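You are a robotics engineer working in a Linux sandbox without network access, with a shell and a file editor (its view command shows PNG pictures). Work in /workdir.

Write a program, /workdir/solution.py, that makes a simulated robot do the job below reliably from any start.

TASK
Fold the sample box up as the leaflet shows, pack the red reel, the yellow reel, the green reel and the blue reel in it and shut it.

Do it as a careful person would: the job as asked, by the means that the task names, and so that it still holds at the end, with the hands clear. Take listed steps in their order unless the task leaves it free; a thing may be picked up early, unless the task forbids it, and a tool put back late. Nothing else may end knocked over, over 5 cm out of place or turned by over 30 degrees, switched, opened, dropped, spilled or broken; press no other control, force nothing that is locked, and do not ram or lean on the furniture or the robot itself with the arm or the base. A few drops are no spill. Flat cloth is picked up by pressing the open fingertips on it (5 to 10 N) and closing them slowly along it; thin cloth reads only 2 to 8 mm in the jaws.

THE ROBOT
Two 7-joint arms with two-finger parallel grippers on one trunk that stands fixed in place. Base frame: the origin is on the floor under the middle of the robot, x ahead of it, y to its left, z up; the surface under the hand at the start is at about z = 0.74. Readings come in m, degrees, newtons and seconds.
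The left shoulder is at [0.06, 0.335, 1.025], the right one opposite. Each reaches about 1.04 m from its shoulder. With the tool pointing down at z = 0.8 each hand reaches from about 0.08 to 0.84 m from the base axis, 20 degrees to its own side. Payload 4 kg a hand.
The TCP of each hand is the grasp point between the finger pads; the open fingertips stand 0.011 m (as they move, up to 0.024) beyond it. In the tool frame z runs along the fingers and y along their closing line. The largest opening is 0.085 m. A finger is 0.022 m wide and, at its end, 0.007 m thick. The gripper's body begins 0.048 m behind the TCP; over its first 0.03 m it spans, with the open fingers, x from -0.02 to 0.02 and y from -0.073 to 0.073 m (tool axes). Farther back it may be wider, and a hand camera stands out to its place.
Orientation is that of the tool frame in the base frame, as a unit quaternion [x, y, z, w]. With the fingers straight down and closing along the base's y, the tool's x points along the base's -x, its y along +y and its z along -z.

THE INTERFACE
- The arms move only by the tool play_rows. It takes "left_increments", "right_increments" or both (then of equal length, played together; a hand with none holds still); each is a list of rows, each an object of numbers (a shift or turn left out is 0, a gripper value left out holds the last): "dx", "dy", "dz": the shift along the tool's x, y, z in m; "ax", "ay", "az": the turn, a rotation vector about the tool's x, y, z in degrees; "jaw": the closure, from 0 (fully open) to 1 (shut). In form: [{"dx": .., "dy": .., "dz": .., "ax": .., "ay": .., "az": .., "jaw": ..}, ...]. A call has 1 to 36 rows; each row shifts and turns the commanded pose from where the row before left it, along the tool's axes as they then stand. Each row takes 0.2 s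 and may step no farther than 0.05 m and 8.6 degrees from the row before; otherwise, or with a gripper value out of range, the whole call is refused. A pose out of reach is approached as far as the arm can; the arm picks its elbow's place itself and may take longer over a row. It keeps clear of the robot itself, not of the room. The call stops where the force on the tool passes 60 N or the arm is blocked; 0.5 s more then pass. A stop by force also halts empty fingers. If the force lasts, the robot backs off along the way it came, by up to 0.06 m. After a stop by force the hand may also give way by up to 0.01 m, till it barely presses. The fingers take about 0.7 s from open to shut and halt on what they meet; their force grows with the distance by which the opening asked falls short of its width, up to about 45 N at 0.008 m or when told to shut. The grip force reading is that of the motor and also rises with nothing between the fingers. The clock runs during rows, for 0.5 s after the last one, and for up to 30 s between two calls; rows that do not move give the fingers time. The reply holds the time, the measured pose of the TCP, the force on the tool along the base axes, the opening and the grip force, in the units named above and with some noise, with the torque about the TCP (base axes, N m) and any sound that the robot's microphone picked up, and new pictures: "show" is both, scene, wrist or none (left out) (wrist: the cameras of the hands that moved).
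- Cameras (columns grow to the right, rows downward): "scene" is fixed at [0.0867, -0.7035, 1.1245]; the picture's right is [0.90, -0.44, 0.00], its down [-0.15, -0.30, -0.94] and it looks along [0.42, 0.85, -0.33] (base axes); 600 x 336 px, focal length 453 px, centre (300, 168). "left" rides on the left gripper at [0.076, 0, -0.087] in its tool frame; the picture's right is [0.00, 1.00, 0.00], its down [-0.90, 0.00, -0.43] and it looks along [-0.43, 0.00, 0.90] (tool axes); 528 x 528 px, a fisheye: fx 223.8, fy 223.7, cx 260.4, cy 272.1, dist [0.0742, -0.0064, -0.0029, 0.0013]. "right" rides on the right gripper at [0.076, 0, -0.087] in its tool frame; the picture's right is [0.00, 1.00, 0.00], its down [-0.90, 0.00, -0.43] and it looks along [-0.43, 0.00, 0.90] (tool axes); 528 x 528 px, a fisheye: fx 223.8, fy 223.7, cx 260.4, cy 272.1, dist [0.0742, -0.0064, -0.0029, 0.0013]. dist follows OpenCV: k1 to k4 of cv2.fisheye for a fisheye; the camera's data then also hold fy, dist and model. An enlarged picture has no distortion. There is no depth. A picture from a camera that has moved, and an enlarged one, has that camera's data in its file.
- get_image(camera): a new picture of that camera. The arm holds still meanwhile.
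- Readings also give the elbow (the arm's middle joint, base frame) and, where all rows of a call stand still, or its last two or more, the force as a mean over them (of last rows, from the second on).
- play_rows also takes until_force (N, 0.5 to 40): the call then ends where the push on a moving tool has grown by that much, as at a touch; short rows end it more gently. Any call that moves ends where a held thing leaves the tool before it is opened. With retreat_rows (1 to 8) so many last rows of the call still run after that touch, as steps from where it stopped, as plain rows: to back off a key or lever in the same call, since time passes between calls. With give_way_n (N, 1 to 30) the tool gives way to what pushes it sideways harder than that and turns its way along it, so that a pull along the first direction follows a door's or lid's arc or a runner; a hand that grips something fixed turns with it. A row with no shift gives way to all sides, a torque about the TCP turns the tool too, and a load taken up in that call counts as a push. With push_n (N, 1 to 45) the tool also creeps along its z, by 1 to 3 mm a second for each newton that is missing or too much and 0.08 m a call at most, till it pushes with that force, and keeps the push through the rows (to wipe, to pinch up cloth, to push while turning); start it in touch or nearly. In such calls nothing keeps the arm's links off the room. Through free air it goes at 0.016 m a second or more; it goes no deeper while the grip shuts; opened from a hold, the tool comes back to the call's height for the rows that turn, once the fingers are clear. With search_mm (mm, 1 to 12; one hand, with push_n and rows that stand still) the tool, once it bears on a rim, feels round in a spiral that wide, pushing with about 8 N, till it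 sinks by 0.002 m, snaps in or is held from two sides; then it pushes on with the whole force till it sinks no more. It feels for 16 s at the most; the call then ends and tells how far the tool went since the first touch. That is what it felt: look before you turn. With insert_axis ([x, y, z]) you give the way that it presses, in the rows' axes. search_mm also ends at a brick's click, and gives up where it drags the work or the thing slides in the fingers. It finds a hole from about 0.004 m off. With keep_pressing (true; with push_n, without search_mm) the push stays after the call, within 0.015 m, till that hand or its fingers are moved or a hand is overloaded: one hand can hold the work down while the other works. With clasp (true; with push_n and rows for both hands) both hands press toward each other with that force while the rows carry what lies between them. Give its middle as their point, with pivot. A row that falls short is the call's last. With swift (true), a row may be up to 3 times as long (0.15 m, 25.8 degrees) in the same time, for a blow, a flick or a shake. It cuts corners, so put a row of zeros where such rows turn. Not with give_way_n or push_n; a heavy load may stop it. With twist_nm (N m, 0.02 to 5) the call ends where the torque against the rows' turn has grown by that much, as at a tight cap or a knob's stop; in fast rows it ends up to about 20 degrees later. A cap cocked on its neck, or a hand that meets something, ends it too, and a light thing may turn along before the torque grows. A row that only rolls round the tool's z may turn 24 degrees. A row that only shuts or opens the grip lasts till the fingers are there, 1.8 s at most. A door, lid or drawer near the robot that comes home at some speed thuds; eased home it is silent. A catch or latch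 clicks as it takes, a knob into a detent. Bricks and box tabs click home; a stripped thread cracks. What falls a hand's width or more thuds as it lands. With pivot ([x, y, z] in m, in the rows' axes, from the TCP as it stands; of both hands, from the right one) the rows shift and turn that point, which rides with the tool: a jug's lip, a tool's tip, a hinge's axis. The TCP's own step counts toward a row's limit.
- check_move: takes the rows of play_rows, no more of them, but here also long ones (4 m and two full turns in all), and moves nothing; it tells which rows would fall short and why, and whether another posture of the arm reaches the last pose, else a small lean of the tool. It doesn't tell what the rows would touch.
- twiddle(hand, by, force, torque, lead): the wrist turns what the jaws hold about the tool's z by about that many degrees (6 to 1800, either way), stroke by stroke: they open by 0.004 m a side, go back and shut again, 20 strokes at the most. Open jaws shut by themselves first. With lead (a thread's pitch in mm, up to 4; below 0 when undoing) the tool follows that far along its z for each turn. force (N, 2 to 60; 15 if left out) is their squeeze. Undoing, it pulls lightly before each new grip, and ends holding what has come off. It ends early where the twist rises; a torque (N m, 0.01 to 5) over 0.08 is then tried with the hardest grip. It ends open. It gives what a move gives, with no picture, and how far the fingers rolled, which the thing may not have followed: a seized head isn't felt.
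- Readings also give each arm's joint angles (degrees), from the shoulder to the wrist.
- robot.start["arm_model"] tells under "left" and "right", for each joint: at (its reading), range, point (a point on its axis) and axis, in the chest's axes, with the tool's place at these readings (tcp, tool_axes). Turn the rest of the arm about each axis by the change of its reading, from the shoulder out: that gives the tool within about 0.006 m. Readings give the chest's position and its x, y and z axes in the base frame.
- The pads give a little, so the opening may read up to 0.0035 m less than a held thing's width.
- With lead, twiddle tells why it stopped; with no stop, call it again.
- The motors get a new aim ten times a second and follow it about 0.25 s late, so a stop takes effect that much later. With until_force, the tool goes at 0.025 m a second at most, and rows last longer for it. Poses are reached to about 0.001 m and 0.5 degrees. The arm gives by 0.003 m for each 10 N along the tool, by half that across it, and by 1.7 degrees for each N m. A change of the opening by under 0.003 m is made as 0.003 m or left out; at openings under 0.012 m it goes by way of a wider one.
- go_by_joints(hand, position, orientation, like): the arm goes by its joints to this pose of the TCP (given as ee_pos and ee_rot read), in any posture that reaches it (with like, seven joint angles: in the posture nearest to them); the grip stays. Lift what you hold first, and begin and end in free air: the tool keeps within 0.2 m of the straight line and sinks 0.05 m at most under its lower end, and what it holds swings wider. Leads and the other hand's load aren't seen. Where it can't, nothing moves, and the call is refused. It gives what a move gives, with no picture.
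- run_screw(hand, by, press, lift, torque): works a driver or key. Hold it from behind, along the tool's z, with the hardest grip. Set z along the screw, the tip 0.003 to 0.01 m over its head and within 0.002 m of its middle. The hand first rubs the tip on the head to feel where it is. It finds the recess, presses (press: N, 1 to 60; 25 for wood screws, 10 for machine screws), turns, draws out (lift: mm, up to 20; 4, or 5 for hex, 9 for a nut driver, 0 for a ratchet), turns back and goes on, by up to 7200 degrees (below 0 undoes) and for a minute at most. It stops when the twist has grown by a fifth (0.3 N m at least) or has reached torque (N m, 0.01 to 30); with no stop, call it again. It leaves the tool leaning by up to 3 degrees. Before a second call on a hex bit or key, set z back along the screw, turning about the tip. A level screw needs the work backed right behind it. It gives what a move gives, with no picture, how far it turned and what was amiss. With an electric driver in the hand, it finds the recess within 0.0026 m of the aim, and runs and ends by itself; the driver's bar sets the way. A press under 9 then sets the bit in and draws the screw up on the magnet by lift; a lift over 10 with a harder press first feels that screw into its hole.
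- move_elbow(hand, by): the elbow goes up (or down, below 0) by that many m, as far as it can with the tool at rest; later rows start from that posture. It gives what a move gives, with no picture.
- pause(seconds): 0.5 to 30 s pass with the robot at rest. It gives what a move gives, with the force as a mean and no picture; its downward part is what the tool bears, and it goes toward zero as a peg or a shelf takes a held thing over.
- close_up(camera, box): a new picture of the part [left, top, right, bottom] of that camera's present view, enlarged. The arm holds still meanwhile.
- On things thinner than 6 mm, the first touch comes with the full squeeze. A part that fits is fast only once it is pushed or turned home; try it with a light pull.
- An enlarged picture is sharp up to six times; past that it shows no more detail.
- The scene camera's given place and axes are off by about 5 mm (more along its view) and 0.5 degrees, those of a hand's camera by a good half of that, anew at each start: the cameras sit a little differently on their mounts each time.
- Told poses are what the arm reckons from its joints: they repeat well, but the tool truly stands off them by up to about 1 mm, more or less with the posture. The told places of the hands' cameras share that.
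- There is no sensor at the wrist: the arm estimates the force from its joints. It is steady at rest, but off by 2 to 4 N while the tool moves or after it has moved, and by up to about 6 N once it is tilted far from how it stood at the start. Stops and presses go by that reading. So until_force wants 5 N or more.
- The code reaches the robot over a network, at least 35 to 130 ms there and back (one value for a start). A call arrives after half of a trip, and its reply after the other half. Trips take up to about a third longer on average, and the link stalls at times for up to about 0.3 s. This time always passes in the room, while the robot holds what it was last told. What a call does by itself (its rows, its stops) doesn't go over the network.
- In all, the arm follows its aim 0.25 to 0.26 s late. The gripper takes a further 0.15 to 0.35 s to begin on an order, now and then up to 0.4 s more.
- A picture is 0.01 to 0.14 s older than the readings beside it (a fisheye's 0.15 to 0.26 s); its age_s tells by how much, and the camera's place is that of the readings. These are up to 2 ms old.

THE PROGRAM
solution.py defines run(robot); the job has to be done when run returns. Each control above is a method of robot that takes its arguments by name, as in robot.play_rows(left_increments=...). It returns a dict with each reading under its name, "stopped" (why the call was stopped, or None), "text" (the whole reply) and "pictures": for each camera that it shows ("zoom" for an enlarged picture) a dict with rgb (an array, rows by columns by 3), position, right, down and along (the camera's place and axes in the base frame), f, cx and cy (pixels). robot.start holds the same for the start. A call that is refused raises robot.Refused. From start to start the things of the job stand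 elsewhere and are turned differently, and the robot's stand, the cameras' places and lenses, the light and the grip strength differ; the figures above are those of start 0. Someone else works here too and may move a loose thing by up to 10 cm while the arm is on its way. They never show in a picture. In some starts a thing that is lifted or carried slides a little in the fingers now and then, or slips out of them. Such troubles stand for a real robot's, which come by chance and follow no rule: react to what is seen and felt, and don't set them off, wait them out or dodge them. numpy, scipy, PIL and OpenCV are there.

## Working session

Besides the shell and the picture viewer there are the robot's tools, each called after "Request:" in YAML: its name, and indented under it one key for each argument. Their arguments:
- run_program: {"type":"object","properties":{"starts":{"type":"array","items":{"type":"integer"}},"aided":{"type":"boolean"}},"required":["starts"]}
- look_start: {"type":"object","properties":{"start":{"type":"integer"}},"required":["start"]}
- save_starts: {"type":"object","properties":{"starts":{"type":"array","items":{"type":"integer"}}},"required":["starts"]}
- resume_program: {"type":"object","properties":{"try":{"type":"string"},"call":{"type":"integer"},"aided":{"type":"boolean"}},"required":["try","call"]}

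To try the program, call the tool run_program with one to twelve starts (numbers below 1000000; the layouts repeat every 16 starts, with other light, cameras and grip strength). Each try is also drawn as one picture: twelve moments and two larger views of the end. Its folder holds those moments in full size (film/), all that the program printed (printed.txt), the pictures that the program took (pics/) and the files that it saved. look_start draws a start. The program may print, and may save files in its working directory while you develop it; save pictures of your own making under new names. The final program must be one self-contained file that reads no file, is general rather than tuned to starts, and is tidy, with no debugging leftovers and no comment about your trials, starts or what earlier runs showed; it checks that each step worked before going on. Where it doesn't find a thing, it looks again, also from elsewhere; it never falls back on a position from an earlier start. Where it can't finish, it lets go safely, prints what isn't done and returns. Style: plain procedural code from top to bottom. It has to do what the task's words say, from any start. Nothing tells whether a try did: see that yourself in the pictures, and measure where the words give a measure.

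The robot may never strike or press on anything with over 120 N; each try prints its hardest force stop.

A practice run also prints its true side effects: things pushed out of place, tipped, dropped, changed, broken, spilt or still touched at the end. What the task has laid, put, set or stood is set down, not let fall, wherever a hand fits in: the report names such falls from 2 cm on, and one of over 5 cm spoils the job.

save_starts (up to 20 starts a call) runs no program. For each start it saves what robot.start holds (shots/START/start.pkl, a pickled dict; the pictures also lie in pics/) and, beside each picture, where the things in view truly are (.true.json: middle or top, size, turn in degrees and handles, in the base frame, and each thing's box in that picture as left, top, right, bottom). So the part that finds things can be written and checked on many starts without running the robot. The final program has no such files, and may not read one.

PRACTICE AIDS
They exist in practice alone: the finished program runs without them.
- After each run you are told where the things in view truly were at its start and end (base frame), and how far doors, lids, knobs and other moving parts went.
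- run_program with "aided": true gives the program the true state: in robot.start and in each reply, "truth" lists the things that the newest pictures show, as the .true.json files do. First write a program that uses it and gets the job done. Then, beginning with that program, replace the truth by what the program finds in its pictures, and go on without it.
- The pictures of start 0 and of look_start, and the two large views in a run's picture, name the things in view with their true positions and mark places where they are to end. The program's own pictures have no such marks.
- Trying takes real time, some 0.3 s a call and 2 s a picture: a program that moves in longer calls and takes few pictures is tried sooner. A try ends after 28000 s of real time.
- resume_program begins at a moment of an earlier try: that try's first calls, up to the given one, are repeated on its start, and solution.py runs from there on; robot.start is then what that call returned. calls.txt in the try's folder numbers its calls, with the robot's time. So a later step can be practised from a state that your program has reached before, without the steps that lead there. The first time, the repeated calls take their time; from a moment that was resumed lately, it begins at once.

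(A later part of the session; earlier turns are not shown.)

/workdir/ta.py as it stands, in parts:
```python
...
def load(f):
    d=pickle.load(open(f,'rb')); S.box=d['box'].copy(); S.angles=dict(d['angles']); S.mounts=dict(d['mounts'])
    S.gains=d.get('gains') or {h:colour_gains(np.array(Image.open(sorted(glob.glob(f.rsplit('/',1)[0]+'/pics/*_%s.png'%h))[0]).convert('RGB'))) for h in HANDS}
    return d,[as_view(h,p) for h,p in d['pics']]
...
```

```bash
cd /workdir && cat > tl.py <<'E'
import json,glob,numpy as np
for s in range(16):
    T={}
    for f in glob.glob('shots/%d/pics/*.true.json'%s)+glob.glob('shots/%d/*.true.json'%s):
        d=json.load(open(f))
        for t in (d if isinstance(d,list) else d.get('things',d.get('truth',[]))): T[t['name']]=t
    b=T['sample box']; c=np.array(b['centre'][:2]); y=np.radians(b['yaw'])
    R=np.array([[np.cos(y),-np.sin(y)],[np.sin(y),np.cos(y)]])
    print(s,np.round(c,3),round(b['yaw']),' '.join('%s(%.0f %.0f)'%(n[:6],*(1000*(np.array(t.get('centre',t.get('top')))[:2]-c)@R)) for n,t in sorted(T.items()) if not n.startswith('sample box')))
    if s==0: print({n:t.get('size') for n,t in T.items() if not n.startswith('sample box')})
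E
python tl.py; ls runs | tail -12; ls runs/063_start18 | head -50; cat tk.py | head -60
```

```text
0 [ 0.367 -0.054] 9 blue r(195 -152) box le(408 11) green (211 -28) red re(176 212) yellow(227 65)
{'red reel': [0.054, 0.054, 0.022], 'yellow reel': [0.054, 0.054, 0.022], 'green reel': [0.054, 0.054, 0.022], 'blue reel': [0.054, 0.054, 0.022], 'box leaflet': [0.42, 0.193, 0.265]}
1 [0.427 0.02 ] -11 blue r(237 -41) green (209 44) red re(202 272) yellow(202 170)
2 [0.358 0.   ] -4 blue r(213 -181) green (251 -37) red re(211 223) yellow(273 134)
3 [0.434 0.025] 11 alcoho(-79 -361) blue r(241 -303) green (252 -155) red re(267 139) yellow(244 -23)
4 [ 0.389 -0.105] 13 alcoho(-79 -279) blue r(221 -79) green (249 80) red re(227 202) yellow(329 171)
5 [ 0.366 -0.037] 16 alcoho(-124 -285) blue r(183 -165) green (199 -34) red re(249 140) yellow(209 45)
6 [ 0.378 -0.068] -11 alcoho(1 -282) blue r(216 -65) green (202 74) needle(14 -351) red re(194 181) teal c(181 -318) yellow(177 307)
7 [0.371 0.014] -8 alcoho(4 -362) blue r(206 -154) green (233 14) red re(222 197) yellow(236 116)
8 [ 0.376 -0.035] 5 alcoho(-32 -359) blue r(207 -82) green (234 -3) red re(283 212) yellow(185 -222)
9 [ 0.435 -0.053] 30 alcoho(-155 -248) blue r(183 -242) green (245 -148) needle(-190 -309) red re(316 101) yellow(269 -64)
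10 [ 0.441 -0.039] 14 alcoho(-126 -232) blue r(205 -105) green (245 -23) needle(-143 -300) red re(239 234) yellow(257 139)
11 [ 0.427 -0.003] -13 alcoho(75 -334) blue r(362 -117) green (187 -103) red re(184 279) yellow(276 158)
12 [0.612 0.008] -9 alcoho(11 -305) blue r(205 -52) grease(-48 -349) green (227 -153) needle(22 -374) nozzle(-37 -420) red re(181 172) yellow(238 40)
13 [ 0.357 -0.071] -11 blue r(265 84) green (92 371) red re(214 331) yellow(229 175)
14 [0.411 0.006] -8 blue r(196 -52) green (208 49) red re(268 335) yellow(212 148)
15 [ 0.377 -0.04 ] -10 alcoho(60 -350) blue r(208 -72) green (345 -4) needle(72 -419) red re(267 153) teal c(239 -389) yellow(329 -195)
059_start1
059_start12
059_start13
060_start12
063_start18
063_start19
063_start20
063_start25
063_start27
063_start28
064_start27
065_start27
calls.txt
d001_survey.pkl
d002_look.pkl
d003_look.pkl
d004_inspect.pkl
d005_look.pkl
d006_look.pkl
d007_look.pkl
d008_look.pkl
d009_inspect.pkl
d010_look.pkl
d011_inspect.pkl
d012_look.pkl
d013_look.pkl
d014_look.pkl
d015_inspect.pkl
d016_look.pkl
d017_inspect.pkl
d018_look.pkl
d019_inspect.pkl
d020_reels.pkl
d021_reel.pkl
d022_look.pkl
d023_packed.pkl
d024_reel.pkl
d025_look.pkl
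d026_packed.pkl
d027_reel.pkl
d028_look.pkl
d029_packed.pkl
d030_reel.pkl
d031_look.pkl
d032_packed.pkl
d033_inspect.pkl
d034_look.pkl
d035_inspect.pkl
film
film.png
log.txt
pics
printed.txt
solution.py
state_fold_back_wall.pkl
state_fold_ears.pkl
state_fold_front_wall.pkl
state_fold_lid_parts.pkl
state_fold_sides.pkl
state_pack_reels.pkl
state_shut_lid.pkl
state_survey.pkl
import pickle
exec(open('src/a_head.py').read()+open('src/b_move.py').read())
np.set_printoptions(suppress=True,linewidth=200)
S.shoulders={'left':np.array([60,335,1025.]),'right':np.array([60,-335,1025.])}
st=pickle.load(open('runs/063_start28/state_fold_lid_parts.pkl','rb')); S.shoulders=st['shoulders']; print(S.shoulders)
def skeleton(hand,goal,swing):
    mirror, across = (1 if hand == "left" else -1), flat(90)
    line = to_wrist(hand, goal)
    span = min(np.linalg.norm(line), UPPER_ARM + FOREARM - 1)
    bend = np.degrees(np.arccos((span ** 2 - UPPER_ARM ** 2 - FOREARM ** 2) / (2 * UPPER_ARM * FOREARM)))
    rise = bearing([UPPER_ARM, 0] + FOREARM * unit(bend))
    upper = (rot(UP, bearing(line)) @ rot(across, bearing([line[2], np.hypot(*line[:2])])) @ rot(UP, -mirror * swing) @ rot(across, -rise))
    s=S.shoulders[hand]; P=[s,s+upper[:,2]*UPPER_ARM,s+line,goal[0]-goal[1][:,2]*100]
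    return np.concatenate([np.linspace(a,b,20) for a,b in zip(P,P[1:])])
def gap(l,r,sl=30,sr=30):
    a,b=skeleton('left',l,sl),skeleton('right',r,sr); D=np.linalg.norm(a[:,None]-b,axis=2); i,j=np.unravel_index(D.argmin(),D.shape)
    return '%.0f(%d,%d)'%(D.min(),i,j)
def tilt(p,t):
    tip=p[0]+p[1][:,2]*24; ax=rot(flat(S.box[3]),t)@p[1]; return tip-ax[:,2]*24,ax,0
if __name__=='__main__':
  for name,box in (('ok1',(413,-48,-12)),('ok18',(357,2,-4)),('ok13',(357,-71,-11)),('fail1',(529,-56,-10)),('fail2',(548,-64,-14))):
    S.box=np.array([*box[:2],740,box[2]]); h=pose(50,205,3,180,10,0,85)
    for t in (0,12,20):
      print(name,t,[[gap(h,tilt(pose(u,205,z,0),t),sl) for u,z in((-138,0),(-105,30),(-90,30),(-62,12))] for sl in(30,55)])
```

```bash
cd /workdir && grep -n -A60 "== pack_reels" runs/063_start18/log.txt | cut -c1-170; tail -30 runs/063_start28/log.txt | cut -c1-220
```

```text
123:== pack_reels t=670
124-   reels r(212 223)e(1.2 -0.5) y(273 136)e(-0.8 1.0) g(252 -35)e(-0.8 0.7) b(215 -180)e(-0.8 0.7)
125-   reels r(212 222)e(1.1 -1.6) y(273 135)e(-0.9 -0.1)
126-grip red lean5 L(212.3 222.5 4.4) F(0 1 1) j6=46 sw=33 w54
127-carry L(176.3 11.1 34.1) F(1 2 0) j6=54 sw=33 w54
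128-look fit 205/258 0.92 err(-0.3 0.4 -0.8)  
129-carry L(30.1 0.6 67.4) F(0 2 -0) j6=51 sw=31 w54
130-carry L(0.3 0.8 36.7) F(-1 0 0) j6=46 sw=29 w54
131-carry L(33.9 34.7 7.4) F(-0 1 -0) j6=44 sw=28 w54
132-   reels y(272 137)e(-0.8 1.0) g(251 -35)e(-0.8 0.7) b(213 -179)e(-0.8 0.7) r(33 34)e(0.9 -0.3)
133-   reels y(273 136)e(0.0 0.6)
134-grip yellow lean12 L(272.5 136.1 5.1) F(0 0 0) j6=41 sw=29 w54
135-carry L(174.5 11.1 35.4) F(-0 1 -0) j6=41 sw=25 w54
136-look fit 190/239 0.99 err(-0.6 0.6 -0.6)  
137-carry L(29.5 0.0 67.9) F(0 1 0) j6=45 sw=24 w54
138-carry L(-0.6 0.3 39.3) F(1 1 -0) j6=44 sw=25 w54
139-carry L(-35.2 35.3 8.7) F(0 2 -1) j6=56 sw=34 w54
140-   reels g(252 -34)e(-0.8 0.7) b(215 -179)e(-0.8 0.7) r(33 34)e(1.0 0.7) y(-36 36)e(0.0 0.2)
141-   reels g(253 -33)e(0.0 1.6)
142-grip green lean12 R(251.9 -33.1 5.2) F(-0 -0 -1) j6=45 sw=36 w54
143-carry R(174.8 -30.4 34.6) F(1 1 -1) j6=41 sw=32 w54
144-look fit 269/293 0.36 err(-0.9 -1.3 -0.5)  
145-carry R(30.0 -0.4 68.0) F(1 -0 -2) j6=48 sw=32 w54
146-carry R(0.1 -0.2 39.4) F(-2 0 1) j6=48 sw=33 w54
147-carry R(35.5 -35.3 8.5) F(0 -2 -1) j6=49 sw=25 w54
148-   reels b(215 -179)e(-0.8 0.7) r(33 36)e(0.4 1.6) y(-36 38)e(-0.6 1.1) g(34 -37)e(-1.1 0.6)
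149-   reels b(217 -178)e(0.8 1.0)
150-grip blue lean6 R(216.4 -178.3 3.8) F(0 -0 1) j6=41 sw=30 w54
151-carry R(175.0 -30.5 33.1) F(0 -0 -2) j6=49 sw=31 w54
152-look fit 267/295 0.34 err(-0.5 -1.5 -0.4)  
153-carry R(29.5 -0.1 67.7) F(1 0 -0) j6=49 sw=29 w54
154-carry R(-0.6 -0.6 36.2) F(-0 0 -1) j6=46 sw=29 w54
155-carry R(-34.5 -34.7 7.4) F(-1 -0 -1) j6=47 sw=32 w54
156-   reels r(35 35)e(0.9 0.2) y(-35 38)e(-0.1 1.2) g(36 -36)e(-0.6 0.7) b(-34 -36)e(-0.6 -0.3)
157-   reels r(33 36)e(0.1 1.5) y(-35 38)e(0.6 1.0) g(35 -36)e(0.1 0.5) b(-34 -34)e(0.1 1.0)
158-== shut_lid t=836
159-look fit 380/384 0.72 err(-0.1 -0.4 -0.2)  
160-press R(0.2 -96.9 47.0) F(-2 -2 15) j6=15 sw=10 w72
161-wall up L(0.2 108.0 209.9) F(1 1 0) j6=67 sw=29 LID=7
162-lid55 L(-0.4 9.2 117.0) F(1 2 1) j6=59 sw=33 LID=52
163-   #t874 ['stopped in row 2 (right hand): the held thing left the tool; the commanded pose is now the measured one']
164-guide R(0.2 -88.4 50.8) F(-1 -9 1) j6=16 sw=8 w71 box(357 2 741 -4) LID=69 FLAP=87 BW=90
165-lid82 L(-0.1 -10.6 69.3) F(1 3 2) j6=53 sw=33 LID=80 FLAP=104
166-home L(-0.2 -13.7 46.5) F(-1 4 15) j6=50 sw=33 LID=92 FLAP=89
167-shape fit 281/281 0.47 err(-1.2 -0.1 -0.6) BW:88/87 LID:92/93  LID=93 FBE=90 FLAP=86 BW=87 NBE=90
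168-DONE {'FWG': 96.1, 'LID': 93.2, 'IW': 88.0, 'FFE': 89.6, 'WT': 91.1, 'FBE': 89.5, 'FLAP': 86.5, 'FW': 89.4, 'BW': 87.4, 'FS': 90.8, 'NWG': 95.6, 'NBE': 89.5, 'NS': 90
  bite L(133.2 204.0 0.6) F(8 2 -1) j6=80 sw=64
  bite L(132.5 205.4 2.0) F(19 -1 -1) j6=80 sw=65 FWG=2
  bite L(130.7 207.2 2.0) F(27 1 1) j6=78 sw=65
crack L(117.8 207.1 30.2) F(15 1 6) j6=80 sw=64 box(529 -56 742 -10) FWG=48
   reached 148 aimed 160
   reached 161 aimed 172
bend160 L(66.4 205.2 12.3) F(-1 0 7) j6=77 sw=63 FWG=158
 rel L(117.0 205.4 75.6) F(-0 -0 -1) j6=87 sw=65 FWG=96
   #t498 ['stopped in row 4 (right hand): the held thing left the tool; the commanded pose is now the measured one']
look fit 447/499 0.69 err(-1.1 1.3 0.3)  
press L(51.0 205.0 3.4) F(-3 -1 40) j6=69 sw=30
  bite R(-132.1 204.8 0.3) F(-3 -1 3) j6=63 sw=33
  bite R(-132.2 204.8 0.4) F(-10 -5 7) j6=64 sw=33
  bite R(-132.1 204.8 0.5) F(-17 -8 11) j6=65 sw=33
crack R(-126.1 204.6 21.6) F(-20 -6 6) j6=68 sw=34 NWG=33
   #t526 ['right hand out of reach, approached as far as the arm can: row 14 (row 14: the arm would meet the other arm; short by 0.006 m and 0.0 degrees)']
SETBACK a hand fell short of its aim
   #t531 ['right hand out of reach, approached as far as the arm can: row 6 (row 6: the arm would meet the other arm; short by 0.007 m and 0.0 degrees)']
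inspect fit 177/179 0.35 err(0.1 0.2 -0.7) FWG:94/96 NWG:47/50 FLAP:7/0  box(548 -64 741 -14) NWG=50
   REFUSED it found no way there; nothing moved
look fit 466/500 0.68 err(-1.3 -1.4 -0.7)  
press L(51.2 205.5 3.3) F(-2 0 41) j6=82 sw=52
   #t585 ['right hand out of reach, approached as far as the arm can: row 15 (row 15: the arm would meet the other arm; short by 0.004 m and 0.0 degrees)']
SETBACK a hand fell short of its aim
   #t590 ['right hand out of reach, approached as far as the arm can: row 5 (row 5: the arm would meet the other arm; short by 0.012 m and 0.0 degrees)']
   #t594 ['right hand out of reach, approached as far as the arm can: row 5 (row 5: the arm would meet the other arm; short by 0.015 m and 0.0 degrees)']
   #t598 ['right hand out of reach, approached as far as the arm can: row 5 (row 5: the arm would meet the other arm; short by 0.025 m and 0.0 degrees)']
   #t601 ['right hand out of reach, approached as far as the arm can: row 5 (row 5: the arm would meet the other arm; short by 0.025 m and 0.0 degrees)']
UNFINISHED the box was lost from sight
   #t605 ['right hand out of reach, approached as far as the arm can: row 5 (row 5: the arm would meet the other arm; short by 0.025 m and 0.0 degrees)']
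```

```bash
cd /workdir && python tk.py; grep -n -A22 "== fold_lid_parts" runs/063_start28/log.txt | cut -c1-170; grep -n -A45 "== fold_lid_parts" runs/063_start19/log.txt | cut -c1-170
```

```text
{'left': array([  60.46588,  335.32424, 1024.8    ]), 'right': array([  57.1338, -334.4772, 1024.8   ])}
ok1 0 [['180(11,39)', '152(30,39)', '140(30,39)', '124(32,39)'], ['197(11,39)', '172(31,39)', '160(32,39)', '133(59,59)']]
ok1 12 [['209(59,59)', '180(58,59)', '166(58,59)', '135(59,59)'], ['209(59,59)', '180(58,59)', '166(58,59)', '135(59,59)']]
ok1 20 [['212(59,59)', '183(59,59)', '168(58,59)', '139(59,59)'], ['212(59,59)', '183(59,59)', '168(58,59)', '139(59,59)']]
ok18 0 [['156(7,39)', '161(9,39)', '164(58,59)', '133(59,59)'], ['172(6,39)', '179(58,59)', '164(58,59)', '133(59,59)']]
ok18 12 [['209(59,59)', '180(58,59)', '166(58,59)', '135(59,59)'], ['209(59,59)', '180(58,59)', '166(58,59)', '135(59,59)']]
ok18 20 [['212(59,59)', '183(59,59)', '168(58,59)', '139(59,59)'], ['212(59,59)', '183(59,59)', '168(58,59)', '139(59,59)']]
ok13 0 [['186(9,39)', '176(31,39)', '162(32,39)', '133(59,59)'], ['205(8,39)', '179(58,59)', '164(58,59)', '133(59,59)']]
ok13 12 [['209(59,59)', '180(58,59)', '166(58,59)', '135(59,59)'], ['209(59,59)', '180(58,59)', '166(58,59)', '135(59,59)']]
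ok13 20 [['212(59,59)', '183(59,59)', '168(58,59)', '139(59,59)'], ['212(59,59)', '183(59,59)', '168(58,59)', '139(59,59)']]
fail1 0 [['137(27,39)', '104(28,39)', '96(28,39)', '86(30,39)'], ['153(27,39)', '128(28,39)', '118(29,39)', '102(31,39)']]
fail1 12 [['188(29,39)', '161(29,39)', '153(30,39)', '135(59,59)'], ['206(30,39)', '180(31,43)', '166(58,59)', '135(59,59)']]
fail1 20 [['212(59,59)', '183(59,59)', '168(58,59)', '139(59,59)'], ['212(59,59)', '183(59,59)', '168(58,59)', '139(59,59)']]
fail2 0 [['102(26,39)', '73(27,39)', '67(28,39)', '62(29,39)'], ['115(26,39)', '96(27,39)', '89(28,41)', '77(30,39)']]
fail2 12 [['158(27,39)', '136(28,39)', '131(29,41)', '123(31,39)'], ['176(28,39)', '155(30,43)', '147(30,43)', '135(59,59)']]
fail2 20 [['200(28,39)', '177(30,43)', '168(58,59)', '139(59,59)'], ['212(59,59)', '183(59,59)', '168(58,59)', '139(59,59)']]
83:== fold_lid_parts t=434
84-look fit 101/128 0.47 err(0.4 0.0 -0.8)  
85-   REFUSED it found no way there; nothing moved
86-look fit 397/447 0.69 err(-0.2 1.0 -0.4)   box(528 -58 741 -11)
87-press R(-49.8 204.2 3.7) F(-2 -4 42) j6=60 sw=29
88-  bite L(133.2 204.0 0.6) F(8 2 -1) j6=80 sw=64
89-  bite L(132.5 205.4 2.0) F(19 -1 -1) j6=80 sw=65 FWG=2
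90-  bite L(130.7 207.2 2.0) F(27 1 1) j6=78 sw=65
91-crack L(117.8 207.1 30.2) F(15 1 6) j6=80 sw=64 box(529 -56 742 -10) FWG=48
92-   reached 148 aimed 160
93-   reached 161 aimed 172
94-bend160 L(66.4 205.2 12.3) F(-1 0 7) j6=77 sw=63 FWG=158
95- rel L(117.0 205.4 75.6) F(-0 -0 -1) j6=87 sw=65 FWG=96
96-   #t498 ['stopped in row 4 (right hand): the held thing left the tool; the commanded pose is now the measured one']
97-look fit 447/499 0.69 err(-1.1 1.3 0.3)  
98-press L(51.0 205.0 3.4) F(-3 -1 40) j6=69 sw=30
99-  bite R(-132.1 204.8 0.3) F(-3 -1 3) j6=63 sw=33
100-  bite R(-132.2 204.8 0.4) F(-10 -5 7) j6=64 sw=33
101-  bite R(-132.1 204.8 0.5) F(-17 -8 11) j6=65 sw=33
102-crack R(-126.1 204.6 21.6) F(-20 -6 6) j6=68 sw=34 NWG=33
103-   #t526 ['right hand out of reach, approached as far as the arm can: row 14 (row 14: the arm would meet the other arm; short by 0.006 m and 0.0 degrees)']
104-SETBACK a hand fell short of its aim
105-   #t531 ['right hand out of reach, approached as far as the arm can: row 6 (row 6: the arm would meet the other arm; short by 0.007 m and 0.0 degrees)']
81:== fold_lid_parts t=401
82-look fit 130/143 0.74 err(-0.5 -1.4 0.0)  
83-look fit 474/491 0.75 err(0.4 -0.3 0.0)   box(441 -17 742 10)
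84-press R(-49.5 205.2 3.5) F(-0 -2 40) j6=50 sw=30
85-  bite L(133.1 205.0 0.2) F(6 -0 0) j6=48 sw=33
86-  bite L(133.1 204.9 1.3) F(15 -1 0) j6=47 sw=32 FWG=2
87-  bite L(132.9 205.2 2.0) F(25 -1 0) j6=46 sw=31
88-crack L(120.7 205.5 29.5) F(14 -1 7) j6=48 sw=31 FWG=47
89-   reached 154 aimed 160
90-   reached 160 aimed 166
91-bend160 L(67.1 205.1 12.6) F(1 0 5) j6=43 sw=30 FWG=159
92- rel L(117.1 205.4 74.6) F(-0 -1 -2) j6=56 sw=33 FWG=96
93-look fit 484/507 0.75 err(0.2 0.7 0.3)  
94-press L(51.2 205.3 3.3) F(-5 3 43) j6=49 sw=34
95-  bite R(-132.1 204.6 -0.8) F(-2 2 1) j6=53 sw=34
96-  bite R(-132.0 204.8 -1.2) F(-11 -1 3) j6=54 sw=34
97-  bite R(-132.1 204.7 -1.0) F(-18 -3 5) j6=55 sw=35
98-crack R(-123.5 205.2 23.6) F(-19 -5 7) j6=58 sw=35 NWG=38
99-   reached 155 aimed 160
100-   reached 159 aimed 165
101-bend160 R(-66.9 205.8 13.0) F(0 -1 6) j6=59 sw=35 NWG=157
102- rel R(-118.0 204.7 75.2) F(1 -0 0) j6=62 sw=34 NWG=94
103-look fit 210/227 0.77 err(-1.4 0.2 0.0)  
104-press R(0.3 205.7 4.6) F(-2 1 41) j6=38 sw=27
105-  bite L(-0.4 363.9 0.0) F(-0 6 2) j6=19 sw=11
106-  bite L(-0.5 363.8 0.1) F(-0 18 6) j6=19 sw=10
107-  bite L(-0.7 363.5 0.1) F(1 30 9) j6=20 sw=10
108-crack L(-0.4 341.5 23.6) F(1 4 1) j6=24 sw=12 FLAP=65
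109-   reached 126 aimed 127
110-bend127 L(0.2 308.6 25.0) F(-1 4 4) j6=25 sw=12 FLAP=125
111- rel L(-0.4 347.1 74.6) F(1 -0 -0) j6=34 sw=13 FLAP=74
112-inspect fit 175/183 0.64 err(0.4 1.0 0.4) FWG:95/96 NWG:97/94 FLAP:76/74 
113-== fold_back_wall t=568
114-look fit 337/360 0.55 err(0.4 -0.6 0.2)  
115-press R(-34.8 0.6 3.7) F(-2 -2 34) j6=32 sw=23
116-pinch L(80.7 207.5 12.1) F(1 1 1) j6=37 sw=68 w3
117-swing L(80.6 141.3 107.2) F(-1 1 -8) j6=100 sw=49 w3 FBE=88 BW=59
118-open L(74.5 183.3 142.8) F(-1 -0 -2) j6=75 sw=55 w30 LID=-2 BW=23
119-inspect fit 237/246 0.62 err(0.4 0.9 0.5) BW:22/23  FBE=87
120-look fit 411/427 0.46 err(-0.8 0.2 -0.0)  
121-press R(-34.6 1.0 3.7) F(-1 -2 33) j6=32 sw=22
122-wall up L(-0.5 99.8 209.6) F(0 1 1) j6=72 sw=33 LID=10 BW=84 NBE=89
123- rel L(-0.0 319.9 97.9) F(-0 1 0) j6=47 sw=30 LID=-1 BW=31 NBE=87
124-inspect fit 275/285 0.55 err(1.3 1.2 0.2) BW:30/32 
125-== pack_reels t=683
126-   reels r(265 187)e(-2.2 0.6) y(245 23)e(-0.9 -1.8) g(255 -109)e(-0.9 -1.3) b(245 -255)e(-1.4 1.2)
```

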